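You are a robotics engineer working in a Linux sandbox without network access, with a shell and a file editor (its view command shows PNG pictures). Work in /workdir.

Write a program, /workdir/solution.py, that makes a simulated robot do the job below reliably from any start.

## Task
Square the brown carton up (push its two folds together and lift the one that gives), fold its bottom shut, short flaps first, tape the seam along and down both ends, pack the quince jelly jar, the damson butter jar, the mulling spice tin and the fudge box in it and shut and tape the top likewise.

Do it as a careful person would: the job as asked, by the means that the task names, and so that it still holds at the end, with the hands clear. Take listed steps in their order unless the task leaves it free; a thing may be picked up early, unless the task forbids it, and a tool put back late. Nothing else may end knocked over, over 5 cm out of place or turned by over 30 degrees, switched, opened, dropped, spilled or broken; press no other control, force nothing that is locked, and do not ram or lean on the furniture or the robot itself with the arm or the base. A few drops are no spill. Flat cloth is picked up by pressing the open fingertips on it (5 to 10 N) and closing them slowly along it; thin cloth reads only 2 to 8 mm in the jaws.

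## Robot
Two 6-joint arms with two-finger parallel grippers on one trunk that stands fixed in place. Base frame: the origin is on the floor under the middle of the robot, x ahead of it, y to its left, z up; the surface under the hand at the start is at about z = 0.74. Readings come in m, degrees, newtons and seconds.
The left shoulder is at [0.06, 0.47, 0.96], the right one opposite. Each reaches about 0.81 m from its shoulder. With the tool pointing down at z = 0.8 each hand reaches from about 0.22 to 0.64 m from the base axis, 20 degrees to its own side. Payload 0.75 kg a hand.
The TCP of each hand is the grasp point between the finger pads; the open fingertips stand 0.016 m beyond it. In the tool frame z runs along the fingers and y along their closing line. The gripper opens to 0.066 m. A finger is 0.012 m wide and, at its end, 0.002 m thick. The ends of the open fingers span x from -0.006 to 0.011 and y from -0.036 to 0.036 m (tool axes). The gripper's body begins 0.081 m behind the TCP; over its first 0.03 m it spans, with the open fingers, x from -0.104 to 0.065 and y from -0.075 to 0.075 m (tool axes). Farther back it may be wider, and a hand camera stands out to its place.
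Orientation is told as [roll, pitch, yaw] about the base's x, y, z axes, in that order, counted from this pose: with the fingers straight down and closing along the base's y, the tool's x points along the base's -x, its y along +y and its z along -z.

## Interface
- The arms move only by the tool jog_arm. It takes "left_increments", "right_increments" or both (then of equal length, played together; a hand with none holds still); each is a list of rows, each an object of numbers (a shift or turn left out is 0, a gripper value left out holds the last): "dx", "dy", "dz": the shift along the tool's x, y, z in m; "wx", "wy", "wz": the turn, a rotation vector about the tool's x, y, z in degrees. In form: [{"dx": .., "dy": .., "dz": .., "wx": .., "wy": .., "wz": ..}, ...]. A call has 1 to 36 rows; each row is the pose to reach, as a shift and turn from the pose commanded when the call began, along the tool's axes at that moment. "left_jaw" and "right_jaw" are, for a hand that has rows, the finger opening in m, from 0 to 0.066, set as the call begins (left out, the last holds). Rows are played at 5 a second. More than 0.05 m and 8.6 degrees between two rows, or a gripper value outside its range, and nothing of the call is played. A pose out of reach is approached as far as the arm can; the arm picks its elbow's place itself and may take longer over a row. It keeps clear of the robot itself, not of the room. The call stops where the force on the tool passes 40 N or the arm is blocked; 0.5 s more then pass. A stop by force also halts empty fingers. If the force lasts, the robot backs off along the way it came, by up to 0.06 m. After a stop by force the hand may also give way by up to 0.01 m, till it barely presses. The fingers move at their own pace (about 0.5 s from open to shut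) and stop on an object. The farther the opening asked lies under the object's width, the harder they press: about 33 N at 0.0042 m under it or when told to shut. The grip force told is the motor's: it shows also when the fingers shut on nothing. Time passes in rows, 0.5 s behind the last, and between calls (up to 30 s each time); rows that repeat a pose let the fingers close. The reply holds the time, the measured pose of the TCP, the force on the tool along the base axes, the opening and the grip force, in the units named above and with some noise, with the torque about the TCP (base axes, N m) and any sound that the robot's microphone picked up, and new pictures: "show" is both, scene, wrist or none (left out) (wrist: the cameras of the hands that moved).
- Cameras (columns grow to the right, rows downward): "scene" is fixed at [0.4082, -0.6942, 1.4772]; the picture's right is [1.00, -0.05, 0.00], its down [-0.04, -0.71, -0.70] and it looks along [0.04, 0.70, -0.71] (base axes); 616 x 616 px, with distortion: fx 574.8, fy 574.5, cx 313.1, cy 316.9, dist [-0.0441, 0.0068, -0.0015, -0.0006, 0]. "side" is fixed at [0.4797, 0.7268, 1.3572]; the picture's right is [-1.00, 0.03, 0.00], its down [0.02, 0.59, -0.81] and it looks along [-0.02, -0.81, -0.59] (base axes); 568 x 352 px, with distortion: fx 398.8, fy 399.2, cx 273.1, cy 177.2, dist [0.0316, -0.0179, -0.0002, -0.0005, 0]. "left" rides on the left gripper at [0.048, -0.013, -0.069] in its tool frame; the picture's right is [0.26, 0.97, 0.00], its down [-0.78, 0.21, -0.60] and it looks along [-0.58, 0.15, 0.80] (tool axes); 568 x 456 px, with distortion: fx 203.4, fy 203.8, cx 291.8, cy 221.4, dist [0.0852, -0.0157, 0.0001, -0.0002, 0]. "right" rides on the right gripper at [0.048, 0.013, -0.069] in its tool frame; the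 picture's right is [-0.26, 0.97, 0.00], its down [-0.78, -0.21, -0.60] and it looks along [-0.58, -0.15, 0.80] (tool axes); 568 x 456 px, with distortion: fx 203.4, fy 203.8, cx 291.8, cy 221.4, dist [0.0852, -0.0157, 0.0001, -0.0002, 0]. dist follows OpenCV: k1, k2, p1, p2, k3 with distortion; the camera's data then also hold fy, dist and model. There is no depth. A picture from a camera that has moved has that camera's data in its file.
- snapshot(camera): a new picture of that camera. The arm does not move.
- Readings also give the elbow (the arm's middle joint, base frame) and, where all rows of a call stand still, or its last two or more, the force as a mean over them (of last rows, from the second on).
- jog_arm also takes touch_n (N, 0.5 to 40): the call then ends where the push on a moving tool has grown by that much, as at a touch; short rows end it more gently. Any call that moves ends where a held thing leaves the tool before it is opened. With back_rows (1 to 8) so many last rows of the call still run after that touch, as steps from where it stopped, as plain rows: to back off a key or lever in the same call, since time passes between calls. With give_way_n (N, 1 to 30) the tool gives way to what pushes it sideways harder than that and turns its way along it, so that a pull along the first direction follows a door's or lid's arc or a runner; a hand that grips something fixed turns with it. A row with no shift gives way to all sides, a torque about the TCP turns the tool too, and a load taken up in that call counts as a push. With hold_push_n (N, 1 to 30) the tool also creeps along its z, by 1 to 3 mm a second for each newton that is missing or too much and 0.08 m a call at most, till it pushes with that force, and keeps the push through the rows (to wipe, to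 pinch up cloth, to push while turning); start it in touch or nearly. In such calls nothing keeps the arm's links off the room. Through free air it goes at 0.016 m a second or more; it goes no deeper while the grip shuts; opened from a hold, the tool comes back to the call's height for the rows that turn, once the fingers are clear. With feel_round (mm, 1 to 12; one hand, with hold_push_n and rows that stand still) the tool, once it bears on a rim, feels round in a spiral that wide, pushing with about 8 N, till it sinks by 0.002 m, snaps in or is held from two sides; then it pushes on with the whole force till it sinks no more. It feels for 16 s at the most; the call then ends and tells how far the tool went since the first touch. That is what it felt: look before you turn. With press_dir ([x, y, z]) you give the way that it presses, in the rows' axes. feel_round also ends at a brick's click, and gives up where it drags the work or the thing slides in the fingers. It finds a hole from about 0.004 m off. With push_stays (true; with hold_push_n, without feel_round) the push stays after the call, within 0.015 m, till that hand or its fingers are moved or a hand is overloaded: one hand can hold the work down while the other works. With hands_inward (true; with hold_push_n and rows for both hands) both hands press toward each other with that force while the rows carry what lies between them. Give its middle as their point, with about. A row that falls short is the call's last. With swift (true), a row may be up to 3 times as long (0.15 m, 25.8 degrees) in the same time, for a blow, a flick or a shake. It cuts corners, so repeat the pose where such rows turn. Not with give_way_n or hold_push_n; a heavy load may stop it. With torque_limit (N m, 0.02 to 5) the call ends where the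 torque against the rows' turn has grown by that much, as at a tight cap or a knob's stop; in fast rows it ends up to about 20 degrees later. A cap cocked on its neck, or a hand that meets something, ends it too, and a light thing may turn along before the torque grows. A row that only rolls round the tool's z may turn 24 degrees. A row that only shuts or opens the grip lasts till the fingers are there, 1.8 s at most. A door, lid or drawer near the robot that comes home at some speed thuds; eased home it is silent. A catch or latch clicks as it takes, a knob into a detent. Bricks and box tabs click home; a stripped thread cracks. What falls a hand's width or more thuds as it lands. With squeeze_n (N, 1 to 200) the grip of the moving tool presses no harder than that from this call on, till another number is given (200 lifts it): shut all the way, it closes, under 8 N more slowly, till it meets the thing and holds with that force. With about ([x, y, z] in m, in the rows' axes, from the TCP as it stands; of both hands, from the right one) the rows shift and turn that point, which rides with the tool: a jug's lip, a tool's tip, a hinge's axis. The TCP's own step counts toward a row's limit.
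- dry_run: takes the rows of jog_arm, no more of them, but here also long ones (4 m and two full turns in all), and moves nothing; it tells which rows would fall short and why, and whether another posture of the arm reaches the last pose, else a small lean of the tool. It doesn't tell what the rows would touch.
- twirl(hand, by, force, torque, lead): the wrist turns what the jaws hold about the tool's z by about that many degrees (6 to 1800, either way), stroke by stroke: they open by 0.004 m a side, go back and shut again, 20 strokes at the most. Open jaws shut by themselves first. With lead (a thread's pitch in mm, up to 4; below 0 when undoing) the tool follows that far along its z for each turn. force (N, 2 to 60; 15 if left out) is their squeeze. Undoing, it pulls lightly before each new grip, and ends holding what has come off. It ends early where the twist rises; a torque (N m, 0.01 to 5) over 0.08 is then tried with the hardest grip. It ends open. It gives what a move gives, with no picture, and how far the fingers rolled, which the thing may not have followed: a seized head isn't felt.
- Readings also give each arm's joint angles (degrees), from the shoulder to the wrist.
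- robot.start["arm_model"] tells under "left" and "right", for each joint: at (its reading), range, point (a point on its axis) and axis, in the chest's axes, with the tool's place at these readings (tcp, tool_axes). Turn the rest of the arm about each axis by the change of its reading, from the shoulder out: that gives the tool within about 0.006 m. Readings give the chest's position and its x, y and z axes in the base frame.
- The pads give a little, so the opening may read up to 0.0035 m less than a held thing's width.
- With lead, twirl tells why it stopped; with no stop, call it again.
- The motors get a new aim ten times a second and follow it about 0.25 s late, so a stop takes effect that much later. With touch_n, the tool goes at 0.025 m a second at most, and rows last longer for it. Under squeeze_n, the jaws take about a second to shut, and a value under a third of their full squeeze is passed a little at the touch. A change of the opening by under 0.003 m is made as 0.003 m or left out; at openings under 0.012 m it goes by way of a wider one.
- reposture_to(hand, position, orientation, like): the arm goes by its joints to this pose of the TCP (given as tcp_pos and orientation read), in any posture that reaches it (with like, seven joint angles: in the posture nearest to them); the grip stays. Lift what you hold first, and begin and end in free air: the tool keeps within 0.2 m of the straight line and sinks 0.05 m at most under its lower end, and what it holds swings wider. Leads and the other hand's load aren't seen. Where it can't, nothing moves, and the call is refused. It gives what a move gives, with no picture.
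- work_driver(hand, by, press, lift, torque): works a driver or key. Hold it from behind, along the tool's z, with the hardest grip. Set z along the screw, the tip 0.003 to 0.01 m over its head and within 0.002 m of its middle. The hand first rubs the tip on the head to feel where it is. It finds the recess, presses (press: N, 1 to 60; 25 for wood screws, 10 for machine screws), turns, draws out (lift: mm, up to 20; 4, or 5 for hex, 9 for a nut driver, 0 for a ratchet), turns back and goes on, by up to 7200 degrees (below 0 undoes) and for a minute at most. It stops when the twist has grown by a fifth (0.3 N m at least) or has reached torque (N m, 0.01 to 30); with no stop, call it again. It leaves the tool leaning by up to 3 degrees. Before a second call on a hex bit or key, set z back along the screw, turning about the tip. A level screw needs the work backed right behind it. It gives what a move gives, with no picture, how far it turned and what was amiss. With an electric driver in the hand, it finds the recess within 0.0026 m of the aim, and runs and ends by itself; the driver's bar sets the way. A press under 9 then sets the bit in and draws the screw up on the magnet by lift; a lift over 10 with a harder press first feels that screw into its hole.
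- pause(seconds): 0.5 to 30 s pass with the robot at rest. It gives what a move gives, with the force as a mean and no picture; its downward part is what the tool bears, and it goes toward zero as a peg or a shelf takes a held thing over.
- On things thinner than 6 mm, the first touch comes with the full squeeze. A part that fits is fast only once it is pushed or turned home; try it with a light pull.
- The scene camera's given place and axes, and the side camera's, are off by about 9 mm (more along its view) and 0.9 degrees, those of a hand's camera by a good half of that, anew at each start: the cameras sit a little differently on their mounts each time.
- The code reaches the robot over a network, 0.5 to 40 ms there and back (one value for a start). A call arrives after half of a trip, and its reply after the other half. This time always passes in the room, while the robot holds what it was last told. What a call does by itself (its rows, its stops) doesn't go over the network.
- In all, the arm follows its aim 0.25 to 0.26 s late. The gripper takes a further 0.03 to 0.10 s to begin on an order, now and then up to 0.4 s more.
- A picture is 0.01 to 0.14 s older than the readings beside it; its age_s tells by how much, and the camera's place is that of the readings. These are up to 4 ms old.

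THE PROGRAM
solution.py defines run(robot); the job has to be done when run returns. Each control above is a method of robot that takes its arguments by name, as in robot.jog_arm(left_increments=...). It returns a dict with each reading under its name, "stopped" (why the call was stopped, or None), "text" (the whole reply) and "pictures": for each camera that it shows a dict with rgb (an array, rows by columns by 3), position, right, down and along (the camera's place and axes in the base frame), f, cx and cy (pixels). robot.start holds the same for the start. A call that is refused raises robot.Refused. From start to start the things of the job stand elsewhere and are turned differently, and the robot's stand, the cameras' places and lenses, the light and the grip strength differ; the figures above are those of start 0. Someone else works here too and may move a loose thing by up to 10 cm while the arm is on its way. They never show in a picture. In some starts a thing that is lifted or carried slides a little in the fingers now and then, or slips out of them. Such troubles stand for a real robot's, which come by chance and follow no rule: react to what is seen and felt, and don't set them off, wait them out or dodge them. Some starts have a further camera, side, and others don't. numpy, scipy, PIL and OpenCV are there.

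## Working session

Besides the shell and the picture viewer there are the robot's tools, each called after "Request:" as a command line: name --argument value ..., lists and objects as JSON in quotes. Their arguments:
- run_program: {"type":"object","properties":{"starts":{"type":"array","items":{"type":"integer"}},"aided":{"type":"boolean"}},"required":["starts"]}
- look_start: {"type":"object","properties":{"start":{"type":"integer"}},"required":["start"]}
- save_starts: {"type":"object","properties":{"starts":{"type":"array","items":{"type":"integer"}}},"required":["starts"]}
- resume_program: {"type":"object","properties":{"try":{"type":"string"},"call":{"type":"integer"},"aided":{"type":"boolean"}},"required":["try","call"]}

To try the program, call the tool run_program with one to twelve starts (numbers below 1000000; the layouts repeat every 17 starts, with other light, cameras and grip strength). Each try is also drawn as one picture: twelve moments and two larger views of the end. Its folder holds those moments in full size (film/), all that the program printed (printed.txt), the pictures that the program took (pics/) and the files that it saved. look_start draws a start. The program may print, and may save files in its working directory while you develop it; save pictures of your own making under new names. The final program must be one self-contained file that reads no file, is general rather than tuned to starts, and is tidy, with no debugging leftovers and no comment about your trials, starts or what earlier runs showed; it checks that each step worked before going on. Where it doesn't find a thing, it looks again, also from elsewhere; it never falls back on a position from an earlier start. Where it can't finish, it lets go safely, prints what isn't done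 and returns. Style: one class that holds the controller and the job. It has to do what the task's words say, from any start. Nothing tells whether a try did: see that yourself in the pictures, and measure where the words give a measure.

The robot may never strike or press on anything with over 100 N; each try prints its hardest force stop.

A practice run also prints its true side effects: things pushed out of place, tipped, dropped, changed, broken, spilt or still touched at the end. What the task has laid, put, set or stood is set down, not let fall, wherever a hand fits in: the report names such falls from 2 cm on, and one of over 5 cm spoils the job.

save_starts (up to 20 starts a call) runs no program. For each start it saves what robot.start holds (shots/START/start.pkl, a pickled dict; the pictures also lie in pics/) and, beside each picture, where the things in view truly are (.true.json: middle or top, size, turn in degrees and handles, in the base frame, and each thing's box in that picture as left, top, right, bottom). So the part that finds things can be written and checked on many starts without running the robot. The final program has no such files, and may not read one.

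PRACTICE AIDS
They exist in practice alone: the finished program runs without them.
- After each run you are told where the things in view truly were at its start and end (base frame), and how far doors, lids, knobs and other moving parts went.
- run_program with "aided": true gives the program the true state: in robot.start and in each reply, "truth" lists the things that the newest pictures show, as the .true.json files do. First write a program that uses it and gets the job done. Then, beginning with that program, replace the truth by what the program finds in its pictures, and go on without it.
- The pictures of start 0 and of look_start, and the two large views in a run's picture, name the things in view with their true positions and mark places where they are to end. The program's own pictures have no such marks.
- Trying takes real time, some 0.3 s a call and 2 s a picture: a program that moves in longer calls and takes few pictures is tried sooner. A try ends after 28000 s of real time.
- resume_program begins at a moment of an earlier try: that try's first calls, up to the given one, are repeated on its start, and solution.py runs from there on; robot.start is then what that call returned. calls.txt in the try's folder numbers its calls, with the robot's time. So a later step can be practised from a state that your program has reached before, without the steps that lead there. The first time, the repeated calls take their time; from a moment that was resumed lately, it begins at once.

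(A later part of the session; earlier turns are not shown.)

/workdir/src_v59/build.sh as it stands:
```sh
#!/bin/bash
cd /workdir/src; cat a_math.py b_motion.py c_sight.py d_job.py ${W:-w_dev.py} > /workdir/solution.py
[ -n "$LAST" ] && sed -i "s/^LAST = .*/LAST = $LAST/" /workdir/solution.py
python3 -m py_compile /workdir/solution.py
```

```bash
cd /workdir/src; cat b_motion.py; cat z_final.py; cat build.sh
```

```text
class CartonPacker:
    """The controller of both arms, the eyes and the job."""

    def __init__(self, robot):
        self.robot = robot
        self.reading = robot.start
        self.init_sight()
        self.joints = {hand: self.read_joints(hand) for hand in HANDS}
        self.goal = {hand: self.pose(hand) for hand in HANDS}
        self.sent = dict(self.goal)
        self.sense = {hand: np.zeros(6) for hand in HANDS}
        self.held = {hand: None for hand in HANDS}
        self.taken_at = dict(self.goal)
        self.slackened = set()
        self.gun_lifted = False
        self.rips = 0

    # ---------------------------------------------------------------- moving

    def call(self, control, **arguments):
        """Calls the robot, and counts the rips with which tape has come off the roll since it last parted."""
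        try:
            reply = getattr(self.robot, control)(**arguments)
        except self.robot.Refused as refusal:
            raise RuntimeError(f'the robot refused a move ({refusal})') from refusal
        self.reading = {**self.reading, 'stopped': None, **reply}
        for line in reply.get('text', '').splitlines():
            for sound in re.findall(r'\b(rip|snap)\b', line) if line.startswith('heard') else ():
                self.rips = self.rips + 1 if sound == 'rip' else 0
        return reply

    def read_pose(self, hand):
        axes = Rotation.from_euler('xyz', self.reading[hand + '_orientation'], degrees=True).as_matrix() @ TOOL_DOWN
        return np.array(self.reading[hand + '_tcp_pos']) + TCP_TO_TIP * axes[:, 2], axes

    def read_joints(self, hand):
        return np.delete(np.array(self.reading[hand + '_joint angles'], float), 2)

    def true_joints(self, hand):
        return self.read_joints(hand) + self.state[JOINTS[hand]]

    def pose(self, hand):
        """The pose as read, put right by what the cameras have told of the joints' errors."""
        return corrected(hand, self.read_joints(hand), self.state[JOINTS[hand]], self.read_pose(hand))

    def lag(self, hand):
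        """How far the fingertips are held off their goal."""
        return self.pose(hand)[0] - self.goal[hand][0]

    def width(self, hand):
        return self.reading[hand + '_grip_width']

    def reach(self, hand, pose, near):
        joints = inverse(hand, pose, near)
        if joints is None:
            raise RuntimeError(f'a place is out of the {hand} arm\'s reach')
        return joints

    def straight_path(self, hand, poses, step):
        path, (point, axes) = [], self.goal[hand]
        for end_point, end_axes in poses:
            turn = to_rotvec(axes.T @ end_axes)
            count = max(1, int(np.ceil(max(np.linalg.norm(end_point - point) / step, np.linalg.norm(turn) / 6.2))))
            path += [(point + (end_point - point) * part, axes @ from_rotvec(turn * part))
                     for part in np.arange(1, count + 1) / count]
            point, axes = end_point, end_axes
        return path

    def swinging_path(self, hand, poses, step):
        """Straight lines for the fingertips on which the tool turns evenly by the joints, for long ways."""
        path, point, joints, parts = [], self.goal[hand][0], self.joints[hand], np.linspace(0, 1, 31)
        for pose in poses:
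            change, shift = self.reach(hand, pose, None) - joints, pose[0] - point
            samples = [forward(hand, joints + change * part)[1] for part in parts]
            least = max(np.linalg.norm(shift) / 30 / step, np.abs(change).max() / 30 / 12)
            rows = np.cumsum([0] + [max(least, np.linalg.norm(to_rotvec(a.T @ b)) / 6.5)
                                    for a, b in zip(samples, samples[1:])])
            count = max(1, int(np.ceil(rows[-1])))
            path += [(point + shift * part, forward(hand, joints + change * part)[1])
                     for part in np.interp(np.arange(1, count + 1) / count * rows[-1], rows, parts)]
            point, joints = pose[0], joints + change
        return path

    def commands(self, hand, path):
        """For each pose of a path: the pose to send, the joint angles and their sense of turning."""
        joints, sense, result = self.joints[hand], self.sense[hand], []
        for pose in path:
            following = self.reach(hand, pose, joints)
            sense = np.clip(sense + (following - joints) / 0.25, -1, 1)
            joints = following
            errors = self.state[JOINTS[hand]] + friction_lag(hand, joints, sense, self.gun_lifted and hand == 'right')
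            result.append((forward(hand, np.clip(joints - errors, *(JOINT_RANGE + vec(0.5, -0.5)).T)), joints, sense))
        return result

    def row(self, hand, pose):
        point, axes = self.sent[hand]
        shift = axes.T @ (pose[0] - point - TCP_TO_TIP * (pose[1][:, 2] - axes[:, 2]))
        return dict(zip(('dx', 'dy', 'dz', 'wx', 'wy', 'wz'), map(float, [*shift, *to_rotvec(axes.T @ pose[1])])))

    def plan(self, targets, step, hold, swing):
        """Paths of equal length for the hands and their commands, in rows that are short enough."""
        draw = self.swinging_path if swing else self.straight_path
        paths = {hand: draw(hand, poses if isinstance(poses, list) else [poses], step)
                 for hand, poses in targets.items()}
        count = max(map(len, paths.values())) + hold
        paths = {hand: path + path[-1:] * (count - len(path)) for hand, path in paths.items()}
        planned = {hand: self.commands(hand, path) for hand, path in paths.items()}
        for hand, commands in planned.items():
            points = [self.sent[hand][0]] + [command[0][0] for command in commands]
            if np.linalg.norm(np.diff(points, axis=0), axis=1).max() > 0.046 and step > 0.008:
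                return self.plan(targets, 0.75 * step, hold, swing)
        return paths, planned, count

    def move(self, step=0.028, hold=0, swing=False, left=None, right=None, **orders):
        """Takes the hands through a pose or a list of poses."""
        targets = {hand: poses for hand, poses in zip(HANDS, (left, right)) if poses is not None}
        paths, planned, count = self.plan(targets, step, hold, swing)
        done = 0
        while done < count:
            rows = {hand + '_increments': [self.row(hand, command[0]) for command in commands[done:done + 36]]
                    for hand, commands in planned.items()}
            stop = self.call('jog_arm', **rows, **orders).get('stopped')
            if stop:
                self.after_stop(stop, [hand for hand in HANDS if hand not in paths])
                done = min(done + int(stop.split('row ')[1].split()[0]), count - 1)
                return self.move(step, **{hand: path[done:] for hand, path in paths.items()})
            done = min(done + 36, count)
            for hand, path in paths.items():
                self.sent[hand], self.joints[hand], self.sense[hand] = planned[hand][done - 1]
                self.goal[hand] = path[done - 1]
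                if np.abs(self.true_joints(hand) - self.joints[hand]).max() > 45:
                    self.joints[hand] = self.true_joints(hand)
        for hand in self.slackened.intersection(paths) if swing else ():
            self.repose(hand, self.goal[hand])

    def after_stop(self, stop, idle):
        """A stop slackens both arms: an idle one presses again. What an idle hand loses is missed later."""
        goals, self.slackened = dict(self.goal), set(HANDS)
        for hand in HANDS:
            self.sent[hand], self.goal[hand] = self.read_pose(hand), self.pose(hand)
            self.joints[hand] = self.true_joints(hand)
        culprit = 'left' if 'left hand' in stop else 'right'
        for hand in idle:
            if hand != culprit:
                self.move(**{hand: goals[hand]})
        if 'held thing left' not in stop:
            raise RuntimeError(f'the {culprit} arm was blocked')
        name, self.held[culprit] = self.held[culprit], None
        self.gun_lifted = self.gun_lifted and name != 'tape gun'
        if name and culprit not in idle:
            raise RuntimeError(f'the {name} slipped out of the fingers')

    def repose(self, hand, pose):
        """Goes to a pose from any posture, which also tells exactly what the arm is commanded."""
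        self.joints[hand] = self.reach(hand, pose, None)
        point, axes = self.sent[hand] = self.commands(hand, [pose])[0][0]
        self.goal[hand] = pose
        self.slackened.discard(hand)
        self.call('reposture_to', hand=hand, position=(point - TCP_TO_TIP * axes[:, 2]).tolist(),
                  orientation=Rotation.from_matrix(axes @ TOOL_DOWN).as_euler('xyz', degrees=True).tolist(),
                  like=np.insert(self.joints[hand], 2, 0).tolist())

    def grip(self, hand, opening, hold=2, **options):
        self.move(hold=hold, **{hand: self.goal[hand], hand + '_jaw': opening}, **options)

    def take(self, hand, name, least, most, **options):
        """Shuts the jaws and checks that something of the right width is in them."""
        self.grip(hand, 0.0, **options)
        if not least < self.width(hand) < most:
            raise RuntimeError(f'the {name} is not in the jaws')
        self.held[hand], self.taken_at[hand] = name, self.goal[hand]

    def release(self, hand, opening, **options):
        self.held[hand] = None
        self.grip(hand, opening, **options)

    def feel(self, steps, tries):
        """Steps each hand by its given shift until it no longer follows."""
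        ways = {hand: shift / np.linalg.norm(shift) for hand, shift in steps.items()}
        history = {hand: [] for hand in steps}
        for _ in range(tries):
            for hand, way in list(ways.items()):
                history[hand].append((-self.lag(hand) @ way, -way @ self.reading[hand + '_wrist_force']))
                lag, force = history[hand][-1] - np.min(history[hand][-4:], axis=0)
                if lag > 0.006 or (lag > 0.0025 and force > 9 and history[hand][-1][1] > 14):
                    del ways[hand]
            if not ways:
                return True
            self.move(**{hand: (self.goal[hand][0] + steps[hand], self.goal[hand][1]) for hand in ways})
        return False

    def work(self):
        steps = self.steps()
        for number, (name, step) in enumerate(steps):
            try:
                step()
            except Exception as trouble:
                print(f'Could not {name}, as {trouble}.')
                print('Not done:', ', '.join(name for name, _ in steps[number:]))
                self.let_go()
                return
        print('The carton is packed, shut and taped.')


def run(robot):
    CartonPacker(robot).work()
#!/bin/bash
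cd /workdir/src; cat a_math.py a_eyes.py b_motion.py c_sight.py d_job.py ${W:-w_dev.py} > /workdir/solution.py
[ -n "$LAST" ] && sed -i "s/^LAST = .*/LAST = $LAST/" /workdir/solution.py
python3 -m py_compile /workdir/solution.py
```

```bash
cd /workdir/src; cat c_sight.py
```

```text
    # ---------------------------------------------------------------- seeing

    def init_sight(self):
        self.cameras = [name for name in CAMERAS if name in self.robot.start['pictures']]
        self.gains = {name: exposure_gain(self.robot.start['pictures'][name]) for name in self.cameras}
        self.state, self.doubt = np.zeros(STATE_SIZE), first_doubt()
        self.rng = np.random.default_rng(0)
        self.centre, self.turn, self.skew, self.rim, self.flaps = None, 0.0, 3.3 - 90, None, np.zeros(4)
        self.flap_doubt = np.ones(4)
        self.goods, self.gun, self.gun_seat = {}, None, GUN_SEAT

    def view_of(self, name, picture):
        view = {**prepare(picture, self.gains[name], name not in HANDS), 'name': name}
        if name in HANDS:
            view.update(joints=self.read_joints(name), tool=self.read_pose(name))
        return view

    def shoot(self, *names):
        return [self.view_of(name, self.call('snapshot', camera=name)['pictures'][name])
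                for name in names if name in self.cameras]

    def camera(self, view, state=None):
        """Where a view's camera truly is."""
        name, state = view['name'], self.state if state is None else state
        error, (place, axes) = state[MOUNT[name]] + state[WOBBLE[name]], view['camera']
        camera = place + axes @ error[:3], axes @ from_rotvec(error[3:])
        return corrected(name, view['joints'], state[JOINTS[name]], camera) if name in HANDS else camera

    def believe(self, state, doubt):
        """Takes over a new estimate; the hands' goals stay where the hands are."""
        for hand in HANDS:
            change = state[JOINTS[hand]] - self.state[JOINTS[hand]]
            self.goal[hand] = corrected(hand, self.joints[hand], change, self.goal[hand])
            self.joints[hand] = self.joints[hand] + change
        self.state, self.doubt = state, doubt

    def calibrate_mount(self, views):
        """Finds how a hand's camera sits from the tips of its open fingers, which stay dark in all its views."""
        view, bright = views[0], np.max([view['rgb'].max(axis=2) for view in views], axis=0)
        part, (point, axes) = MOUNT[view['name']], view['tool']
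        tips = point + (np.array([[0.0096, 0.0332, -0.001], [0.0096, 0.047, -0.031], [-0.004, 0.0322, -0.001]])
                        * np.array([[[1, 1, 1]], [[1, -1, 1]]])) @ axes.T

        def pixels(error):
            place, axes = view['camera']
            return project(view, (place + axes @ error[:3], axes @ from_rotvec(error[3:])), tips)[0]

        corners, contrasts = zip(*[find_corner(bright, finger) for finger in pixels(np.zeros(6))])
        error, prior = np.zeros(6), self.doubt[part, part]
        for _ in range(3):
            miss = (corners - pixels(error)[:, 0]).ravel()
            gain = np.array([(pixels(error + nudge) - pixels(error))[:, 0].ravel() / 1e-4
                             for nudge in 1e-4 * np.eye(6)]).T
            weight = prior @ gain.T @ np.linalg.inv(gain @ prior @ gain.T + 0.8 ** 2 * np.eye(4))
            error = weight @ (miss + gain @ error)
        if min(contrasts) > 50 and np.abs(miss).max() < 2.2:
            self.state[part], self.doubt[part, part] = error, prior - weight @ gain @ prior

    def plates(self, state):
        """The carton's walls and flaps in the base frame."""
        shear, axes = state[SHEAR], rot_z(state[TURN]) @ rot_x(state[TIP_A]) @ rot_y(state[TIP_B])
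        if self.rim is None:
            middle = vec(HALF_WIDE * sin(shear), HALF_WIDE * cos(shear), WALL / 2)
            plates = carton_plates(shear, np.zeros(4), np.zeros(4)) + middle
            return vec(state[X], state[Y], TABLE + 0.002 + state[LIFT]) + plates[..., [2, 0, 1]] @ axes.T
        plates = carton_plates(shear, state[FLAPS], np.full(4, 90.0 if self.rim == RIM_UPRIGHT else 0.0))
        if self.rim == RIM_UPRIGHT:
            plates[2::3, :, 2] += 0.04  # a false floor, as the goods hide the inside that high
        return vec(state[X], state[Y], self.rim + state[LIFT]) + plates @ axes.T

    def telling_pieces(self, state):
        """Which edge pieces show in pictures: not the floor's, and not those of a shut seam."""
        telling = np.ones((4, 3, len(OUTLINE)), bool)
        telling[:, 2] = self.rim != RIM_UPRIGHT
        telling[state[FLAPS] > 80, 1, 10:17] = False
        return telling.ravel()

    def measure(self, views, state, root, wide):
        """The carton's visible edge pieces: their shifts per standard deviation, edge odds, noise and views."""
        plates, nudges = self.plates(state), np.sqrt(np.sum(root ** 2, axis=1)) * 0.01 + 1e-9
        middles = edge_pieces(plates)[:, :2].mean(axis=1)
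        moved = {k: edge_pieces(self.plates(state + nudges * (np.arange(STATE_SIZE) == k)))[:, :2].mean(axis=1)
                 for k in range(11)}
        found = []
        for view in views:
            camera, name = self.camera(view, state), view['name']
            pieces = edge_pieces(plates, camera[0])
            pixels, depth, seen = pieces_in_view(view, camera, pieces, plates, 50 if wide else 0)
            seen &= self.telling_pieces(state)
            if seen.sum() < 4:
                continue
            here, shifts = project(view, camera, middles[seen])[0], np.zeros((STATE_SIZE, seen.sum(), 2))
            for k, points in moved.items():
                shifts[k] = (project(view, camera, points[seen])[0] - here) / nudges[k]
            for k in [*np.r_[MOUNT[name]], *(np.r_[JOINTS[name]] if name in HANDS else ())]:
                nudged = self.camera(view, state + nudges * (np.arange(STATE_SIZE) == k))
                shifts[k] = (project(view, nudged, middles[seen])[0] - here) / nudges[k]
            shifts[WOBBLE[name]] = shifts[MOUNT[name]]
            found.append((view, pixels[seen], np.einsum('kmc,kz->mcz', shifts, root), depth[seen]))
        if not found:
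            return None
        spread = max(np.median(np.linalg.norm(shifts, axis=(1, 2))) for _, _, shifts, _ in found)
        parts = []
        for view, pixels, shifts, depth in found:
            across, odds = edge_odds(view, pixels, int(np.clip(2.5 * spread, 24, 90)) if wide else 24)
            noise = 1.6 * np.hypot(1.2, 0.0015 * view['focal'][0] / depth)
            parts.append((np.einsum('mc,mcz->mz', across, shifts), odds, noise,
                          np.full(len(depth), CAMERAS.index(view['name']))))
        return [np.concatenate(column) for column in zip(*parts)]

    def scan_flaps(self, views, state):
        """The angle at which each upper flap's outline fits best."""
        angles, plates, spread, found = np.arange(-75, 121, 3.0), self.plates(state), self.flap_doubt, []
        trials = np.array([self.plates(np.r_[state[:7], np.full(4, angle), state[11:]])[1::3] for angle in angles])
        for side in range(4):
            near = np.abs(angles - self.flaps[side]) < 4 * spread[side] + 3
            scores = -((angles[near] - self.flaps[side]) / spread[side]) ** 2
            for view in views:
                camera = self.camera(view, state)
                pieces = edge_pieces(trials[near, side], camera[0])
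                pixels, _, seen = pieces_in_view(view, camera, pieces, np.delete(plates, 1 + 3 * side, axis=0), 0)
                piece = np.arange(len(seen)) % len(OUTLINE)
                seen &= piece >= 7
                if seen.any():
                    odds = gaussian_filter1d(edge_odds(view, pixels[seen], 14)[1], 2.2, axis=1)[:, 14]
                    taped = (np.repeat(angles[near], len(OUTLINE)) > 80) & (piece >= 10) & (piece < 17)
                    odds = np.where(taped[seen], np.maximum(odds, 1.3), odds)
                    scores += 0.7 * np.bincount(np.flatnonzero(seen) // len(OUTLINE), np.log(odds), len(scores))
            found.append(angles[near][np.argmax(scores)])
        return np.array(found)

    def fit_carton(self, views, state, doubt):
        """Fits the carton's edges in the views: the new state and covariance, and how well each camera agrees."""
        values, ways = np.linalg.eigh(doubt)
        root = (ways * np.sqrt(np.maximum(values, 0)))[:, values > 1e-12]
        z = np.zeros(root.shape[1])
        for stage, width in enumerate((1, 0.35, 0, 0)):
            if stage == 2 and self.flap_doubt.max() > 4:
                now = state + root @ z
                state = np.r_[state[:7], state[FLAPS] + self.scan_flaps(views, now) - now[FLAPS], state[11:]]
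            measured = self.measure(views, state + root @ z, root, width == 1)
            if measured is None:
                return state, doubt, np.zeros(len(CAMERAS))
            gain, odds, noise, cameras = measured
            step = width * best_shift(width * gain, odds, self.rng) if width else 0 * z
            for blur in (2.5, 2.0, 1.6):
                targets, sure = nearest_edges(odds, gain @ step, blur)
                weighted = gain.T * sure / noise ** 2
                information = np.eye(len(z)) + weighted @ gain
                step = np.linalg.solve(information, weighted @ targets - z)
            z = z + step
        agreement = np.log(pick(gaussian_filter1d(odds, 1.6, axis=1), gain @ step))
        doubt = root @ np.linalg.solve(information, root.T)
        return state + root @ z, doubt, np.bincount(cameras, agreement, len(CAMERAS))

    def expectation(self, spread, still=False):
        """The state and covariance before a look; spread is that of the carton's place, turn and shear."""
        state, doubt = self.state.copy(), self.doubt.copy()
        state[:11] = *self.centre, self.turn, self.skew, 0, 0, 0, *self.flaps
        fresh = np.zeros(STATE_SIZE)
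        fresh[:11] = spread[0], spread[0], spread[1], spread[2], 0.0012, 0.5, 0.5, *np.minimum(self.flap_doubt, 14)
        for name in CAMERAS:
            state[WOBBLE[name]] = 0
            fresh[WOBBLE[name]] = np.repeat((0.001, 0.3) if name in HANDS else (0.0006, 0.04), 3)
        kept = (fresh == 0) | (still & (np.arange(STATE_SIZE) < 4))
        return state, doubt * np.outer(kept, kept) + np.diag(fresh ** 2)

    def fit_one_by_one(self, views, state, doubt):
        """Fits the fixed cameras' views first and then each hand's, leaving out those that do not agree."""
        total, fixed = np.zeros(len(CAMERAS)), [view for view in views if view['name'] not in HANDS]
        for group in [fixed] + [[view] for view in views if view['name'] in HANDS]:
            *fitted, agreement = self.fit_carton(group, state, doubt)
            total += agreement
            if agreement.sum() > 18:
                state, doubt = fitted
        return state, doubt, total

    def expect(self, side, angle, doubt):
        self.flaps[side], self.flap_doubt[side] = angle, doubt

    def see_carton(self, shift=0.012, turn=5, shear=2.5, views=None, still=False, search=False):
        """Finds the carton near where it is expected, and learns the cameras' and the arms' errors from it."""
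        def attempt(fit, widen, centre):
            state, doubt = self.expectation(widen * vec(shift, turn, shear), still and widen == 1)
            return *fit(views, np.r_[centre, state[2:]], doubt), fit

        views, fits, methods = views or self.shoot(*CAMERAS), [], (self.fit_carton, self.fit_one_by_one)
        trials = [(fit, widen, self.centre) for widen in (1, 2.5) for fit in methods]
        trials += [(methods[1], 2.5, self.centre + 0.07 * vec(cos(angle), sin(angle)))
                   for angle in range(30, 360, 60) if search]
        enough = 70 if self.rim or not search else 75 * len(views) if self.arms_known(views) else np.inf
        for trial in trials:
            fits.append(attempt(*trial))
            state, doubt, agreement, fit = max(fits, key=lambda fitted: fitted[2].sum())
            if agreement.sum() > enough and agreement.min() > -8 and (len(fits) > 1 or self.arms_known(views)):
                break
        if np.linalg.norm(state[:2] - self.centre) > 2.5 * shift or enough == np.inf:
            centred = attempt(fit, 2.5, state[:2])
            if centred[2].sum() > 0.9 * agreement.sum():
                state, doubt, agreement, _ = centred
        if agreement.sum() < 35:
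            return False
        self.believe(state, doubt)
        self.centre, self.turn, self.skew, self.flaps = state[:2].copy(), state[TURN], state[SHEAR], state[FLAPS].copy()
        return True

    def arms_known(self, views):
        return all(np.trace(self.doubt[JOINTS[view['name']], JOINTS[view['name']]]) < 3 for view in views)

    def look_twice(self, see, name):
        """Where a thing is not seen, the hands that are clear of the work step up and back, and look again."""
        if see():
            return
        clear = {hand: goal for hand, goal in self.goal.items() if goal[0][2] > (self.rim or TABLE) + 0.05}
        if clear:
            self.move(**{hand: (point + vec(-0.02, 0, 0.04), axes) for hand, (point, axes) in clear.items()})
        found = see()
        if clear:
            self.move(**clear)
        if not found:
            raise RuntimeError(f'the {name} is not to be seen')

    def find_carton(self, **spread):
        self.look_twice(lambda: self.see_carton(search=True, **spread), 'carton')

    def locate(self, views, name, near, reach, yaws, cell):
        """The few places within reach of `near` where a thing's top fits the views best, as (score, place, yaw)."""
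        size = int(max(np.linalg.norm(outline, axis=1).max() for _, outline, _ in SHAPES[name]) / cell + 0.008 / cell)
        half, fields = round(reach / cell), []
        for height, _, colour in SHAPES[name]:
            total, weight = 0, 0.05
            for view in views:
                rgb, known = plan_view(view, self.camera(view), vec(*near, height), (half + size) * cell, cell)
                known = known[..., None] * (1 if view['name'] in HANDS else 0.3)
                edges = edge_field(np.log(cv2.GaussianBlur(rgb, (0, 0), 0.8) + 14), 0.04 * cell / 0.001)
                total, weight = total + np.dstack([tints(rgb, view['wood'])[colour], edges]) * known, weight + known
            fields.append(np.float32(total / weight))
        scores = np.mean([[cv2.matchTemplate(field, template(outline @ rot_z(yaw)[:2, :2].T, size, cell), cv2.TM_CCORR)
                           for yaw in yaws] for field, (_, outline, _) in zip(fields, SHAPES[name])], axis=0)
        places, found = near + cell * np.mgrid[-half:half + 1, -half:half + 1].T, []
        for _ in range(5):
            best = np.unravel_index(np.argmax(scores), scores.shape)
            found.append((scores[best], places[best[1:]], yaws[best[0]]))
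            scores[:, np.linalg.norm(places - places[best[1:]], axis=2) < 0.03] = 0
        return found

    def refine(self, views, name, place, yaw):
        """The best fit close to a place, in the hands' views alone."""
        yaws = yaw + np.arange(-7.5, 8, 1.5) if name in YAWS else [0.0]
        return self.locate([view for view in views if view['name'] in HANDS], name, place, 0.012, yaws, 0.001)[0]

    def match_goods(self, views, names, near, reach):
        """Finds the goods together, as each takes a place of its own."""
        def worth(choice):
            gaps = pdist(np.array([place for _, place, _ in choice]))
            stayed = [name in self.goods and np.linalg.norm(place - self.goods[name][0]) < 0.015
                      for name, (_, place, _) in zip(names, choice)]
            odd_gaps = 9 * np.sum(gaps < 0.045) + 0.15 * np.sum(gaps > 0.17)
            return sum(score for score, _, _ in choice) + 0.25 * sum(stayed) - odd_gaps

        options = [self.locate(views, name, near, reach, YAWS.get(name, [0.0]), 0.002) for name in names]
        return dict(zip(names, max(product(*options), key=worth)))

    def see_goods(self, views):
        views = views + self.shoot('left', 'scene', 'side')
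        found = self.match_goods(views, list(GOODS), self.flat(0.03, 0.39, 0)[:2], 0.24)
        self.goods = {name: (place, yaw) for name, (score, place, yaw) in found.items() if score > 0.5}
        return len(self.goods) == len(GOODS)

    def see_good(self, name):
        """Finds the thing that the left hand is over."""
        views = self.shoot('left', 'scene', 'side')
        middle = np.mean([place for place, _ in self.goods.values()], axis=0)
        found = self.match_goods(views, list(self.goods), middle, 0.18)
        self.goods.update({other: (place, yaw) for other, (score, place, yaw) in found.items() if score > 0.9})
        score, place, yaw = self.refine(views, name, *found[name][1:])
        if score > 0.8:
            self.goods[name] = place, yaw
        return score > 0.8

    def see_packed(self, name, a, b):
        """Whether the left hand sees the thing's top at its place in the carton."""
        found = self.locate(self.shoot('left'), name, self.at(a, b, 0)[:2], 0.026, YAWS.get(name, [0.0]), 0.002)
        return found[0][0] > 0.7

    def see_gun(self, near, reach):
        views = self.shoot('right', 'scene')
        _, place, yaw = self.locate(views, 'tape gun', near, reach, YAWS['tape gun'], 0.003)[0]
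        score, place, yaw = self.refine(views, 'tape gun', place, yaw)
        if score > 0.7:
            self.gun = vec(*place, GUN_MIDDLE_HEIGHT), yaw
        return score > 0.7

    def see_gun_in_hand(self):
        """Finds how the gun sits in the jaws, from its red parts and its roll's rims in the hand's own picture."""
        view, spread = self.shoot('right')[0], vec(0.004, 0.001, 0.002, 1.2, 2.5, 2.5)
        rgb, camera, (point, axes) = view['rgb'][:230], self.camera(view), self.pose('right')
        red = tints(rgb, view['wood'])['red'] * above(0.28, warmth(rgb)[0], 0.12) - 0.5 * above(rgb.max(axis=2), 25, 20)
        edges = edge_field(np.log(cv2.GaussianBlur(rgb, (0, 0), 1.2) + 14), 0.03) * view['maps'][:230, :, 4:]
        edges = cv2.GaussianBlur(np.float32(edges), (0, 0), 2)

        def cost(z):
            middle, gun = gun_in_hand(GUN_SEAT + z * spread)
            *parts, rims = (project(view, camera, point + (middle + part @ gun.T) @ axes.T)[0] for part in GUN_PARTS)
            mask = np.zeros(red.shape, np.uint8)
            for pixels in parts:
                cv2.fillConvexPoly(mask, cv2.convexHull(np.int32(16 * pixels)), 1, cv2.LINE_8, 4)
            found = cv2.remap(edges, np.float32(rims[:, 1:] + rims[:, :-1]) / 2, None, cv2.INTER_LINEAR) @ (1, -1j)
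            across = 1j * unit(np.diff(rims, axis=1)) @ (1, 1j)
            return np.sum(np.log(1 + z ** 2)) - np.sum(red[mask > 0]) / 60 - np.sum(found * across ** 2).real

        def search(start, size):
            simplex = start + np.r_[np.zeros((1, 6)), size * np.eye(6)]
            return minimize(cost, start, method='Nelder-Mead',
                            options={'initial_simplex': simplex, 'maxfev': 600, 'xatol': 0.02, 'fatol': 0.05})

        starts = ((vec(0, 0, 1, 0, 5, 1), 1.5), (np.zeros(6), -3), ((self.gun_seat - GUN_SEAT) / spread, 1))
        best = min((search(*start) for start in starts), key=lambda result: result.fun)
        if best.fun > -40:
            raise RuntimeError('the tape gun is not seen in the jaws')
        self.gun_seat = GUN_SEAT + best.x * spread
```

```bash
cd /workdir/src; cat w_dev.py; cat /workdir/dev/lg.sh; ls /workdir/runs | tail -30; diff <(sed -n '/def shut_flaps/,/def fold_short_flaps/p' ../src_v63/d_job.py) <(sed -n '/def shut_flaps/,/def fold_short_flaps/p' d_job.py)
```

```text
# ======================================================================== development wrapper
import glob, os, pickle, time, traceback


def rpy_of(axes):
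    return Rotation.from_matrix(axes @ TOOL_DOWN).as_euler('xyz', degrees=True)


def true_standing(T):
    c = T['brown carton']; A = (c['yaw'] + 90) % 180 - 90; P = {'front': np.array(c['centre'][:2])}
    for k in ('left', 'right', 'back'):
        for n, f in ((k + ' wall', 'centre'), (k + ' bottom flap', 'pivot'), (k + ' top flap', 'pivot')):
            if n in T: P[k] = np.array(T[n][f][:2]); break
    if 'back' in P: m = (P['front'] + P['back']) / 2
    elif 'left' in P and 'right' in P: m = (P['left'] + P['right']) / 2
    else: m = np.array(T['inside']['top'][:2])
    d = rot_z(-A)[:2, :2] @ (P['front'] - m); skew = np.degrees(np.arctan(d[0] / d[1]))
    flaps = {}
    for n, t in T.items():
        if 'flap' in n and t['pivot'][2] > c['centre'][2]:
            d = rot_z(-A)[:2, :2] @ (np.array(t['pivot'][:2]) - m)
            flaps[(FAR if d[0] > 0 else NEAR) if n.split()[0] in ('left', 'right') else (LEFT if d[1] > 0 else RIGHT)] = t['now']
    return m, A, skew, flaps


def true_opening(T):
    return T['left wall']['now'] if 'left wall' in T else T['right wall']['now'] if 'right wall' in T else 180 - T['back wall']['now'] if 'back wall' in T else np.nan


def true_roller(T, centre, turn, rim, guess):
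    from scipy.optimize import least_squares
    t = T.get('red tape gun')
    if not t or 'handles' not in t: return None
    d = np.subtract(t['handles'][0], t['centre'])
    def res(r):
        G = guess @ from_rotvec(r)
        return np.r_[(G @ [-.093, -.0165, 0] - d) * 2000, (np.degrees(np.arccos(G[2, 2])) - t['tilt']) / .3, ((np.degrees(np.arctan2(G[1, 0], G[0, 0])) - t['yaw'] + 180) % 360 - 180) * np.hypot(G[0, 0], G[1, 0]) / .4, r / 15]
    G = guess @ from_rotvec(least_squares(res, np.zeros(3)).x); M = rot_z(turn); g = M.T @ G
    return (t['centre'] + G @ GUN_ROLLER - vec(*centre, rim)) @ M, np.degrees(np.arctan2(g[0, 0], -g[2, 0])), round(np.degrees(np.arcsin(g[0, 2])))


TRUE_NAME = {'fudge box': 'fudge box', 'spice tin': 'mulling spice tin', 'quince jar': 'quince jelly jar', 'damson jar': 'damson butter jar'}


class Logged(CartonPacker):
    KEEP = ('robot', 'out', 'log', 'reading', 'began', 'looks', 'T')

    def __init__(self, robot):
        self.n = 0; self.out = open('out.txt', 'w'); self.log = []; self.looks = []; self.began = time.time(); self.T = {}; self.first = 0; self.sounds = []
        self.note_truth(robot.start)
        super().__init__(robot)
        if robot.start['time'] > 0:
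            key = self.key(robot.start)
            best = (1e9,)
            for f in sorted(glob.glob('/workdir/runs/*/states.pkl'))[::-1]:
                for k, v in pickle.load(open(f, 'rb')).items():
                    d = np.abs(np.subtract(k, key)); d = max(d[0] * 0.002, d[1:].max())
                    if d < best[0]: best = (d, f, v)
            if best[0] > 0.006: raise SystemExit('no state for ' + str(key))
            self.__dict__.update(best[2]); self.say('resumed', best[:2], self.first)

    @staticmethod
    def key(r): return (round(r['time'], 1), *r['left_tcp_pos'], *r['right_tcp_pos'])

    def say(self, *a): print(*a, file=self.out, flush=True)

    def note_truth(self, reply):
        if 'truth' in reply: self.T = {t['name'].replace('brown carton ', ''): t for t in reply['truth']}

    def truth_text(self):
        T, o = self.T, ''
        if 'brown carton' in T:
            c = T['brown carton']
            if 60 < c['tilt'] < 120:
                try:
                    m, A, sk, fl = true_standing(T)
                    o += f"S({m[0]*1000:.0f},{m[1]*1000:.0f},{c['centre'][2]*1000:.0f}) A{A:.0f} t{c['tilt']} sk{sk:.0f} " + ' '.join('FLNR'[k] + f'{v:.0f}' for k, v in sorted(fl.items()))
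                except Exception: o += 'S?'
            else: o += f"C({c['centre'][0]*1000:.0f},{c['centre'][1]*1000:.0f},{c['centre'][2]*1000:.0f}) y{c['yaw']:.0f} t{c['tilt']} th{true_opening(T):.0f}"
        return o

    def call(self, control, **arguments):
        reply = super().call(control, **arguments); self.n += 1; self.note_truth(reply)
        self.sounds += [x.strip() for line in reply.get('text', '').splitlines() if line.startswith('heard:') for x in line[6:].split(',')]
        self.log.append(dict(n=self.n, control=control, L={k: v for k, v in reply.items() if k != 'pictures'}))
        if control == 'jog_arm': self.pending = [h for h in HANDS if h + '_increments' in arguments]
        return reply

    def move(self, *a, **k):
        import sys
        f = sys._getframe(1)
        while f.f_code.co_name in ('move', 'grip', 'feel', 'take', 'release', 'after_stop', 'carry', 'drag'): f = f.f_back
        n = len(self.sounds)
        try: super().move(*a, **k)
        finally:
            L = self.reading; s = f"[{self.n}] {f.f_code.co_name}:{f.f_lineno} t={L['time']} {self.truth_text()}"
            for h in HANDS:
                if k.get(h) is not None: s += f" |{h[0]} e={np.round(self.lag(h)*1000).astype(int)} F={np.round(L[h+'_wrist_force']).astype(int)} w={L[h+'_grip_width']*1000:.0f}"
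            if self.sounds[n:]: s += ' HEARD ' + ','.join(self.sounds[n:])
            if L.get('stopped'): s += ' STOP ' + L['stopped'][:90]
            self.say(s + self.extra())
            self.log[-1]['goal'] = dict(self.goal); self.log[-1]['at'] = (f.f_code.co_name, f.f_lineno)
        key = self.first, f.f_code.co_name
        if key in FAULTS:
            FAULTS[key] -= 1
            if FAULTS[key] == 0: raise RuntimeError('injected')

    def extra(self):
        s = ''
        if self.gun_lifted and self.T.get('red tape gun', {}).get('tilt', 0) > 65:
            r = true_roller(self.T, self.centre, self.turn, self.rim, self.pose('right')[1] @ gun_in_hand(self.gun_seat)[1])
            if r: s += f" roller{np.round(r[0]*1000).astype(int)}/{np.round((self.roller()-r[0])*1000).astype(int)} l{r[1]:.0f} k{r[2]}"
        elif self.T.get('red tape gun', {}).get('tilt', 0) > 1: t = self.T['red tape gun']; s += f" G{t['centre']} y{t['yaw']} t{t['tilt']}"
        for k, n in TRUE_NAME.items():
            t = self.T.get(n)
            if t and (t['foot_top_z'][0] > .7495 or t['tilt'] > 1): s += f" {k[:3]}{np.round(np.array(t['centre'])*1000).astype(int)}t{t['tilt']}"
        return s

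    def work(self):
        S = {}; steps = self.steps()
        try:
            for i in range(self.first, min(len(steps), LAST + 1)):
                self.first = i
                if self.n:
                    S[self.key(self.reading)] = pickle.loads(pickle.dumps({k: v for k, v in self.__dict__.items() if k not in self.KEEP}))
                    pickle.dump(S, open('states.pkl', 'wb'))
                self.say(f'=== {i} {steps[i][0]} call={self.n} t={self.reading["time"]} W={time.time()-self.began:.0f}')
                steps[i][1]()
            self.say('=== END', self.reading['time'])
        except Exception:
            self.say('=== FAILED', traceback.format_exc()[-900:])
            if 'Fake' in str(self.robot): raise
            for c in self.robot.start['pictures']: self.call('snapshot', camera=c)
            self.let_go()
        finally:
            pickle.dump(self.log, open('log.pkl', 'wb')); pickle.dump(self.looks, open('looks.pkl', 'wb'))


class Watched(Logged):
    """Logs what the eyes find beside the truth, and keeps the looks."""

    def note_truth(self, reply):
        super().note_truth(reply)

    def shoot(self, *names):
        import sys
        f = sys._getframe(1)
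        while f.f_code.co_name.split('_')[0] in ('see', 'find', 'look', '<lambda>'): f = f.f_back
        T, pics, views = {}, {}, []
        for c in names:
            if c not in self.cameras: continue
            p = self.call('snapshot', camera=c)['pictures'][c]; T.update(self.T); views.append(self.view_of(c, p))
            pics[c] = {k: v for k, v in p.items() if k != 'rgb'}; pics[c]['sum'] = int(p['rgb'].sum())
        self.T = T
        self.looks.append(dict(tag=sys._getframe(1).f_code.co_name, at=(f.f_code.co_name, f.f_lineno), step=self.first, n=self.n, T=T, pics=pics, L={k: v for k, v in self.reading.items() if k not in ('pictures', 'truth')},
                               me=pickle.dumps({k: v for k, v in self.__dict__.items() if k not in self.KEEP})))
        return views

    def see_carton(self, *a, **k):
        t = time.process_time(); self.agreement = np.zeros(4); ok = super().see_carton(*a, **k); FITS.clear(); i = lambda v: np.round(v).astype(int)
        self.looks[-1].setdefault('calls', []).append((a[:3], {x: y for x, y in k.items() if x != 'views'})); self.looks[-1]['after'] = self.state.copy()
        s = f"   see#{len(self.looks)-1} {'' if ok else 'LOST '}ag{i(self.agreement)} {time.process_time()-t:.1f}s {i(self.centre*1000)} A{self.turn:.0f} sk{self.skew:.0f}" + (f" fl{i(self.flaps)}" if self.rim else '')
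        try:
            c = self.T['brown carton']
            if self.rim is None: e = np.r_[(self.centre - c['centre'][:2]) * 1000, self.turn - c['yaw'] - 90, self.skew + 90 - true_opening(self.T)]; fe = ''
            else:
                m, A, sk, fl = true_standing(self.T); e = np.r_[(self.centre - m) * 1000, self.turn - A, self.skew - sk]; fe = i([self.flaps[k] - fl.get(k, self.flaps[k]) for k in range(4)])
            s += f" ERR{i(e)}{fe}" + (' BAD' if np.abs(e[:2]).max() > 9 or abs(e[2]) > 3 else '') + self.inside_text()
        except Exception: pass
        self.say(s); return ok

    def fit_carton(self, *a):
        FITS.append(super().fit_carton(*a)); return FITS[-1]

    def fit_one_by_one(self, *a):
        FITS.append(super().fit_one_by_one(*a)); return FITS[-1]

    def believe(self, state, doubt):
        self.agreement = next((r[2] for r in FITS[::-1] if r[0] is state), np.zeros(4)); super().believe(state, doubt)

    def inside_text(self):
        s = ''
        for k, n in TRUE_NAME.items():
            t = self.T.get(n)
            if t and self.first > 8:
                d = rot_z(-self.turn) @ (vec(*t['centre']) - vec(*self.centre, FLOOR))
                if abs(d[0]) < .12 and abs(d[1]) < .08 and (k == list(GOODS)[min(self.first - 9, 3)] or t['tilt'] or self.first == 13): s += f" {k[:3]}{np.round(d*1000).astype(int)}t{t['tilt']}"
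        return s

    def thing_text(self, name, place, yaw):
        t = self.T.get(TRUE_NAME.get(name, 'red tape gun'))
        return f" {name[:3]}{np.round(place[:2]*1000).astype(int)}" + (f"ERR{np.round((place[:2]-t['centre'][:2])*1000).astype(int)}" + (f"{(yaw-t['yaw']+90)%180-90:.0f}" if name in YAWS else '') if t else '')

    def match_goods(self, *a):
        r = super().match_goods(*a)
        if self.first == 0: self.say(f'   goods#{len(self.looks)-1}', *[self.thing_text(n, p, y) + f' {s:.2f}' for n, (s, p, y) in r.items()])
        return r

    def refine(self, views, name, *a):
        r = super().refine(views, name, *a); self.say(f'   refine#{len(self.looks)-1}', self.thing_text(name, *r[1:]), f'{r[0]:.2f}'); return r

    def see_gun_in_hand(self):
        try: super().see_gun_in_hand()
        finally: self.say(f'   seat#{len(self.looks)-1}', np.round((self.gun_seat - GUN_SEAT) * vec(1e3, 1e3, 1e3, 1, 1, 1)), self.extra())

    def see_packed(self, name, a, b):
        r = super().see_packed(name, a, b); self.say(f'   packed#{len(self.looks)-1}', name, r); return r

    def attempt(self, action):
        def noted():
            try: action()
            except RuntimeError as e: self.say('   RETRY', e); raise
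        return super().attempt(noted)


FITS = []
FAULTS = {}
LAST = 99


def run(robot):
    Watched(robot).work()
#!/bin/bash
# lg.sh run-glob step [pattern]: the log from that step on
for d in /workdir/runs/$1; do echo "# $(basename $d)"; awk -v a=${2%-*} -v b=${2#*-} '/^=== [0-9]/{on=($2>=a && $2<=b)} on' $d/out.txt | grep -E "${3:-.}" | grep -v -E '^ +(\^|~|self\.|File|try|steps|paths|return|raise)' | sed -E 's/ S\(/(/; s/fold_//; s/_flaps//; s/ t=[0-9.]+//; s/\[ +/[/g; s/  +/ /g; s/-0 /0 /g' | cut -c1-${W:-190}; done
062_start129
062_start130
062_start131
062_start132
062_start133
063_start200
063_start201
063_start202
063_start203
063_start204
063_start205
063_start206
063_start207
063_start208
063_start209
063_start210
063_start211
067_start207
067_start210
067_start211
067_start347
068_start207
069_start207
070_start207
070_start210
070_start343
070_start347
071_start207
071_start210
071_start347
2,4c2,7
<         self.retry(self.trap_short_flaps, self.free_short_flaps)
<         self.fold_right_flap()
<         self.hold_seam()
---
>         def fold_all():
>             self.trap_short_flaps()
>             self.fold_right_flap()
>             self.hold_seam()
> 
>         self.retry(fold_all, self.free_short_flaps, 4)
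23,24c26,27
<         self.move(**self.both(lambda hand: raised(self.pose(hand), 0.11 if hand == 'right' else 0.05)))
<         for side, angle in ((FAR, 45), (NEAR, 45), (LEFT, -5)):
---
>         self.move(**self.both(self.way_off))
>         for side, angle in ((FAR, 45), (NEAR, 45), (LEFT, -5), (RIGHT, min(self.flaps[RIGHT], 20))):
```

```bash
cd /workdir/runs; for r in 071_start*; do echo "== $r"; grep -E "^===|LOST|BAD|RETRY|STOP|Error|FAULT" $r/out.txt | cut -c1-200; done
```

```text
== 071_start207
=== 0 find the things call=0 t=0.0 W=0
=== 1 square the carton up call=13 t=15.7 W=73
   RETRY injected
=== 2 stand it bottom up call=86 t=116.5 W=471
=== 3 fold the bottom shut call=114 t=158.9 W=650
   RETRY injected
   RETRY the right arm was blocked
   RETRY the right arm was blocked
=== FAILED , in retry
    raise RuntimeError(f'the {culprit} arm was blocked')
RuntimeError: the right arm was blocked
== 071_start210
=== 0 find the things call=0 t=0.0 W=0
=== 1 square the carton up call=13 t=15.3 W=70
=== 2 stand it bottom up call=60 t=78.7 W=297
=== 3 fold the bottom shut call=89 t=128.3 W=513
   RETRY injected
   RETRY the right arm was blocked
   RETRY the right arm was blocked
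=== FAILED , in retry
    raise RuntimeError(f'the {culprit} arm was blocked')
RuntimeError: the right arm was blocked
== 071_start347
=== 0 find the things call=0 t=0.0 W=0
=== 1 square the carton up call=13 t=16.4 W=68
   RETRY injected
=== 2 stand it bottom up call=89 t=115.8 W=451
=== 3 fold the bottom shut call=118 t=161.7 W=634
   RETRY injected
   see#18 LOST ag[0 0 0 0] 3.6s [ 403 -128] A-18 sk1 fl[ 50  -8 100  54] ERR[ 7 23 -5 -1][-35  -2  -1   4] BAD
   RETRY the right arm was blocked
   RETRY the right arm was blocked
=== FAILED   File "solution.py", line 988, in retry
    raise RuntimeError(f'a place is out of the {hand} arm\'s reach')
RuntimeError: a place is out of the left arm's reach
```

```bash
cd /workdir/dev; W=210 ./lg.sh "071_start210" 3-3 | head -90; grep -n "^FAULTS" ../solution.py
```

```text
# 071_start210
=== 3 fold the bottom shut call=89 W=513
 see#9 ag[104 87 52 82] 1.2s [377 -111] A-21 sk-3 fl[0 0 1 0] ERR[1 -1 0 0][0 -1 0 0]
[94] short:1263(376,-110,866) A-21 t90 sk-3 F0 L1 N0 R0 |l e=[-1 -1 -2] F=[-1 -15 -1] w=40 |r e=[-1 1 1] F=[-16 -14 -6] w=66
 see#10 ag[102 77 38 9] 1.0s [378 -111] A-21 sk-3 fl[0 0 -2 0] ERR[1 -1 0 0][0 -1 -2 0]
[99] short:1266(361,-105,866) A-20 t90 sk2 F109 L-1 N0 R0 |l e=[-1 -1 -1] F=[-2 11 2] w=40 |r e=[3 -1 7] F=[16 12 5] w=66
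[100] short:1268(379,-114,866) A-18 t90 sk3 F103 L-1 N101 R0 |l e=[1 -4 10] F=[1 -5 8] w=40
[101] short:1269(378,-114,866) A-18 t90 sk3 F59 L-1 N105 R0 |r e=[-3 0 -5] F=[-8 -6 -7] w=66
 see#11 ag[91 73 15 18] 0.9s [378 -115] A-19 sk2 fl[57 0 103 0] ERR[0 0 -1 -1][-2 1 -2 0]
[106] short:1274(378,-114,866) A-18 t90 sk3 F59 L-1 N106 R0 |r e=[0 -2 -1] F=[14 14 4] w=66
[107] short:1276(372,-120,866) A-21 t90 sk1 F106 L-1 N106 R-6 |r e=[2 2 5] F=[10 9 8] w=66
[108] short:1277(372,-120,866) A-21 t90 sk1 F106 L-1 N89 R-6 |l e=[0 -1 -5] F=[2 -19 -2] w=40
[109] meet_left_flap:1306(372,-120,866) A-21 t90 sk1 F106 L-1 N89 R-6 |l e=[-1 -1 -5] F=[-1 -15 -5] w=50
 see#12 ag[84 67 17 17] 1.1s [372 -121] A-21 sk1 fl[103 0 101 0] ERR[1 0 0 0][-3 1 12 6]
[114] meet_left_flap:1308(372,-120,866) A-21 t90 sk1 F106 L-1 N89 R-6 |l e=[-2 1 0] F=[-3 13 3] w=50
[115] meet_left_flap:1309(371,-121,866) A-21 t90 sk1 F106 L0 N89 R-6 |l e=[-1 -1 1] F=[-2 10 4] w=2
[116] trap_short:1232(372,-122,866) A-21 t90 sk2 F106 L37 N89 R-6 |l e=[0 1 6] F=[-1 16 6] w=2
[117] trap_short:1232(371,-122,866) A-21 t90 sk1 F106 L70 N89 R-6 |l e=[0 0 5] F=[-1 18 7] w=2
[118] right_flap:1316(371,-123,866) A-21 t90 sk2 F89 L70 N88 R-1 |r e=[-1 3 -1] F=[-1 1 -7] w=66
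[119] right_flap:1317(371,-123,866) A-21 t90 sk2 F89 L70 N88 R-1 |r e=[1 -2 1] F=[1 0 6] w=66
 see#13 ag[44 39 1 27] 0.8s [371 -121] A-21 sk1 fl[84 74 84 0] ERR[1 2 0 0][-5 3 -4 1]
[124] right_flap:1320(376,-118,866) A-20 t90 sk1 F90 L71 N90 R90 |r e=[3 4 13] F=[2 3 15] w=66
 RETRY injected
[125] free_short:1241(375,-120,866) A-20 t90 sk1 F90 L-24 N90 R90 |l e=[1 -1 2] F=[2 -12 -2] w=2
[126] free_short:1242(376,-120,866) A-20 t90 sk2 F90 L-8 N90 R90 |l e=[1 0 0] F=[3 -12 -5] w=41
[127] free_short:1243(376,-120,866) A-20 t90 sk2 F90 L-4 N90 R90 |l e=[2 0 -6] F=[3 2 -8] w=40
[128] free_short:1244(376,-120,866) A-20 t90 sk2 F86 L-4 N88 R51 |l e=[0 1 -6] F=[2 1 -9] w=40 |r e=[-1 -1 -4] F=[0 1 -8] w=66
 see#14 ag[85 79 33 23] 0.9s [376 -118] A-19 sk2 fl[83 -5 86 49] ERR[1 1 1 0][-3 -1 -2 -2]
[133] short:1263(376,-120,866) A-20 t90 sk2 F86 L-4 N88 R51 |l e=[-1 1 0] F=[-1 13 -1] w=40 |r e=[-1 0 0] F=[-11 -14 -6] w=66
 see#15 ag[103 96 53 2] 0.9s [375 -119] A-20 sk1 fl[84 -6 86 50] ERR[0 0 0 0][-2 -2 -2 -1]
[138] short:1266(366,-127,866) A-19 t90 sk2 F105 L-4 N88 R57 |l e=[0 2 -1] F=[-1 16 2] w=40 |r e=[3 2 6] F=[16 11 6] w=66
[139] short:1268(370,-139,866) A-14 t90 sk-2 F104 L-4 N104 R50 |l e=[3 -1 6] F=[2 -5 7] w=40
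[140] short:1269(368,-139,866) A-15 t90 sk-3 F89 L-4 N105 R50 |r e=[-3 0 -4] F=[-4 -3 -8] w=66
 see#16 ag[83 73 18 11] 1.0s [369 -139] A-15 sk-2 fl[86 -5 103 49] ERR[0 0 0 0][-2 -1 -2 -2]
[145] short:1274(368,-139,866) A-15 t90 sk-3 F89 L-4 N106 R50 |r e=[-1 0 0] F=[14 12 4] w=66
[147] short:1276(352,-151,867) A-22 t90 sk0 F89 L-8 N115 R80 |l e=[0 0 -5] F=[4 -26 -12] w=34
[147] short:1276(352,-151,867) A-22 t90 sk0 F89 L-8 N115 R80 |r e=[1 0 3] F=[-2 -2 5] w=66
 RETRY the right arm was blocked
[148] free_short:1244(346,-144,866) A-21 t90 sk-1 F88 L-4 N86 R51 |l e=[0 0 11] F=[1 2 -8] w=40 |r e=[-1 0 9] F=[0 -1 -8] w=66
 see#17 ag[91 95 35 28] 2.1s [345 -145] A-21 sk-1 fl[84 -6 86 52] ERR[-1 -1 0 0][-4 -2 -1 1]
[155] short:1263(346,-144,866) A-21 t90 sk-1 F88 L-4 N86 R51 |l e=[0 1 12] F=[1 -5 2] w=40 |r e=[0 0 1] F=[2 0 5] w=66
 see#18 ag[96 98 55 2] 0.8s [345 -145] A-21 sk-2 fl[86 -6 85 53] ERR[-1 -1 0 0][-2 -1 -1 2]
[160] short:1266(338,-155,866) A-19 t90 sk-1 F104 L-4 N87 R57 |l e=[1 0 1] F=[-1 15 2] w=40 |r e=[3 -1 6] F=[14 10 4] w=66
[161] short:1268(339,-163,866) A-14 t90 sk-1 F104 L-4 N103 R52 |l e=[2 -1 7] F=[1 -6 8] w=40
[162] short:1269(333,-162,866) A-15 t90 sk2 F85 L-4 N104 R51 |r e=[-1 -1 -4] F=[-2 0 -7] w=66
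 see#19 ag[90 92 14 16] 1.0s [334 -162] A-15 sk2 fl[84 -5 107 50] ERR[1 0 0 -1][-1 -1 2 -1]
[167] short:1274(333,-162,866) A-15 t90 sk2 F85 L-4 N105 R51 |r e=[2 -1 -2] F=[13 10 4] w=66
[169] short:1276(319,-173,868) A-22 t90 sk1 F89 L-10 N113 R80 |l e=[-1 1 -3] F=[0 -1 -15] w=34
[169] short:1276(319,-173,868) A-22 t90 sk1 F89 L-10 N113 R80 |r e=[2 1 2] F=[0 -4 4] w=66
 RETRY the right arm was blocked
[170] free_short:1244(314,-162,866) A-20 t90 sk1 F86 L-4 N88 R50 |l e=[-2 0 17] F=[0 7 -7] w=40 |r e=[1 1 8] F=[0 -1 -7] w=66
 see#20 ag[92 90 37 27] 1.1s [315 -162] A-20 sk1 fl[82 -6 85 50] ERR[1 0 0 0][-4 -2 -3 0]
[177] short:1263(314,-162,866) A-20 t90 sk1 F86 L-4 N88 R50 |l e=[-1 1 14] F=[0 -3 3] w=40 |r e=[-1 2 -1] F=[0 3 5] w=66
 see#21 ag[96 90 52 5] 1.0s [314 -162] A-20 sk0 fl[84 -6 87 50] ERR[1 0 0 0][-2 -1 -1 0]
[182] short:1266(306,-172,866) A-18 t90 sk1 F105 L-4 N88 R57 |l e=[-1 -1 -1] F=[0 12 2] w=40 |r e=[4 0 5] F=[14 10 4] w=66
[183] short:1268(307,-180,866) A-13 t90 sk1 F104 L-4 N104 R52 |l e=[2 -1 6] F=[1 -6 7] w=40
[184] short:1269(306,-180,866) A-13 t90 sk2 F86 L-4 N105 R51 |r e=[-2 0 -2] F=[-2 0 -7] w=66
 see#22 ag[79 66 16 15] 1.0s [308 -180] A-13 sk1 fl[83 -6 103 50] ERR[2 0 0 -1][-3 -2 -2 -1]
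[189] short:1274(306,-180,866) A-13 t90 sk2 F85 L-4 N106 R51 |r e=[3 0 0] F=[10 10 3] w=66
[191] short:1276(304,-184,867) A-15 t89 sk1 F89 L-12 N113 R77 |l e=[3 1 -1] F=[4 -25 -9] w=34
[191] short:1276(304,-184,867) A-15 t89 sk1 F89 L-12 N113 R77 |r e=[0 -1 3] F=[-3 -3 4] w=66
=== FAILED , in retry
 action()
RuntimeError: the right arm was blocked
[196] back_off:994(305,-182,867) A-15 t88 sk1 F88 L-12 N111 R74 |r e=[0 -1 9] F=[-2 -4 -2] w=66
[197] back_off:996(306,-181,866) A-13 t90 sk2 F85 L-4 N94 R51 |r e=[0 1 6] F=[0 0 -8] w=66
[198] back_off:994(306,-182,867) A-14 t90 sk2 F83 L-20 N88 R40 |l e=[0 -4 24] F=[2 -18 1] w=65
[199] back_off:996(306,-181,866) A-15 t90 sk3 F82 L-4 N88 R36 |l e=[-2 -1 17] F=[0 -5 -6] w=66
2004:FAULTS = {(1,'raise_walls'):2,(3,'fold_right_flap'):3,(7,'slide_to_lane'):5,(8,'spread_flaps'):2,(13,'slide_to_top_place'):3,(14,'hold_seam'):3}
```

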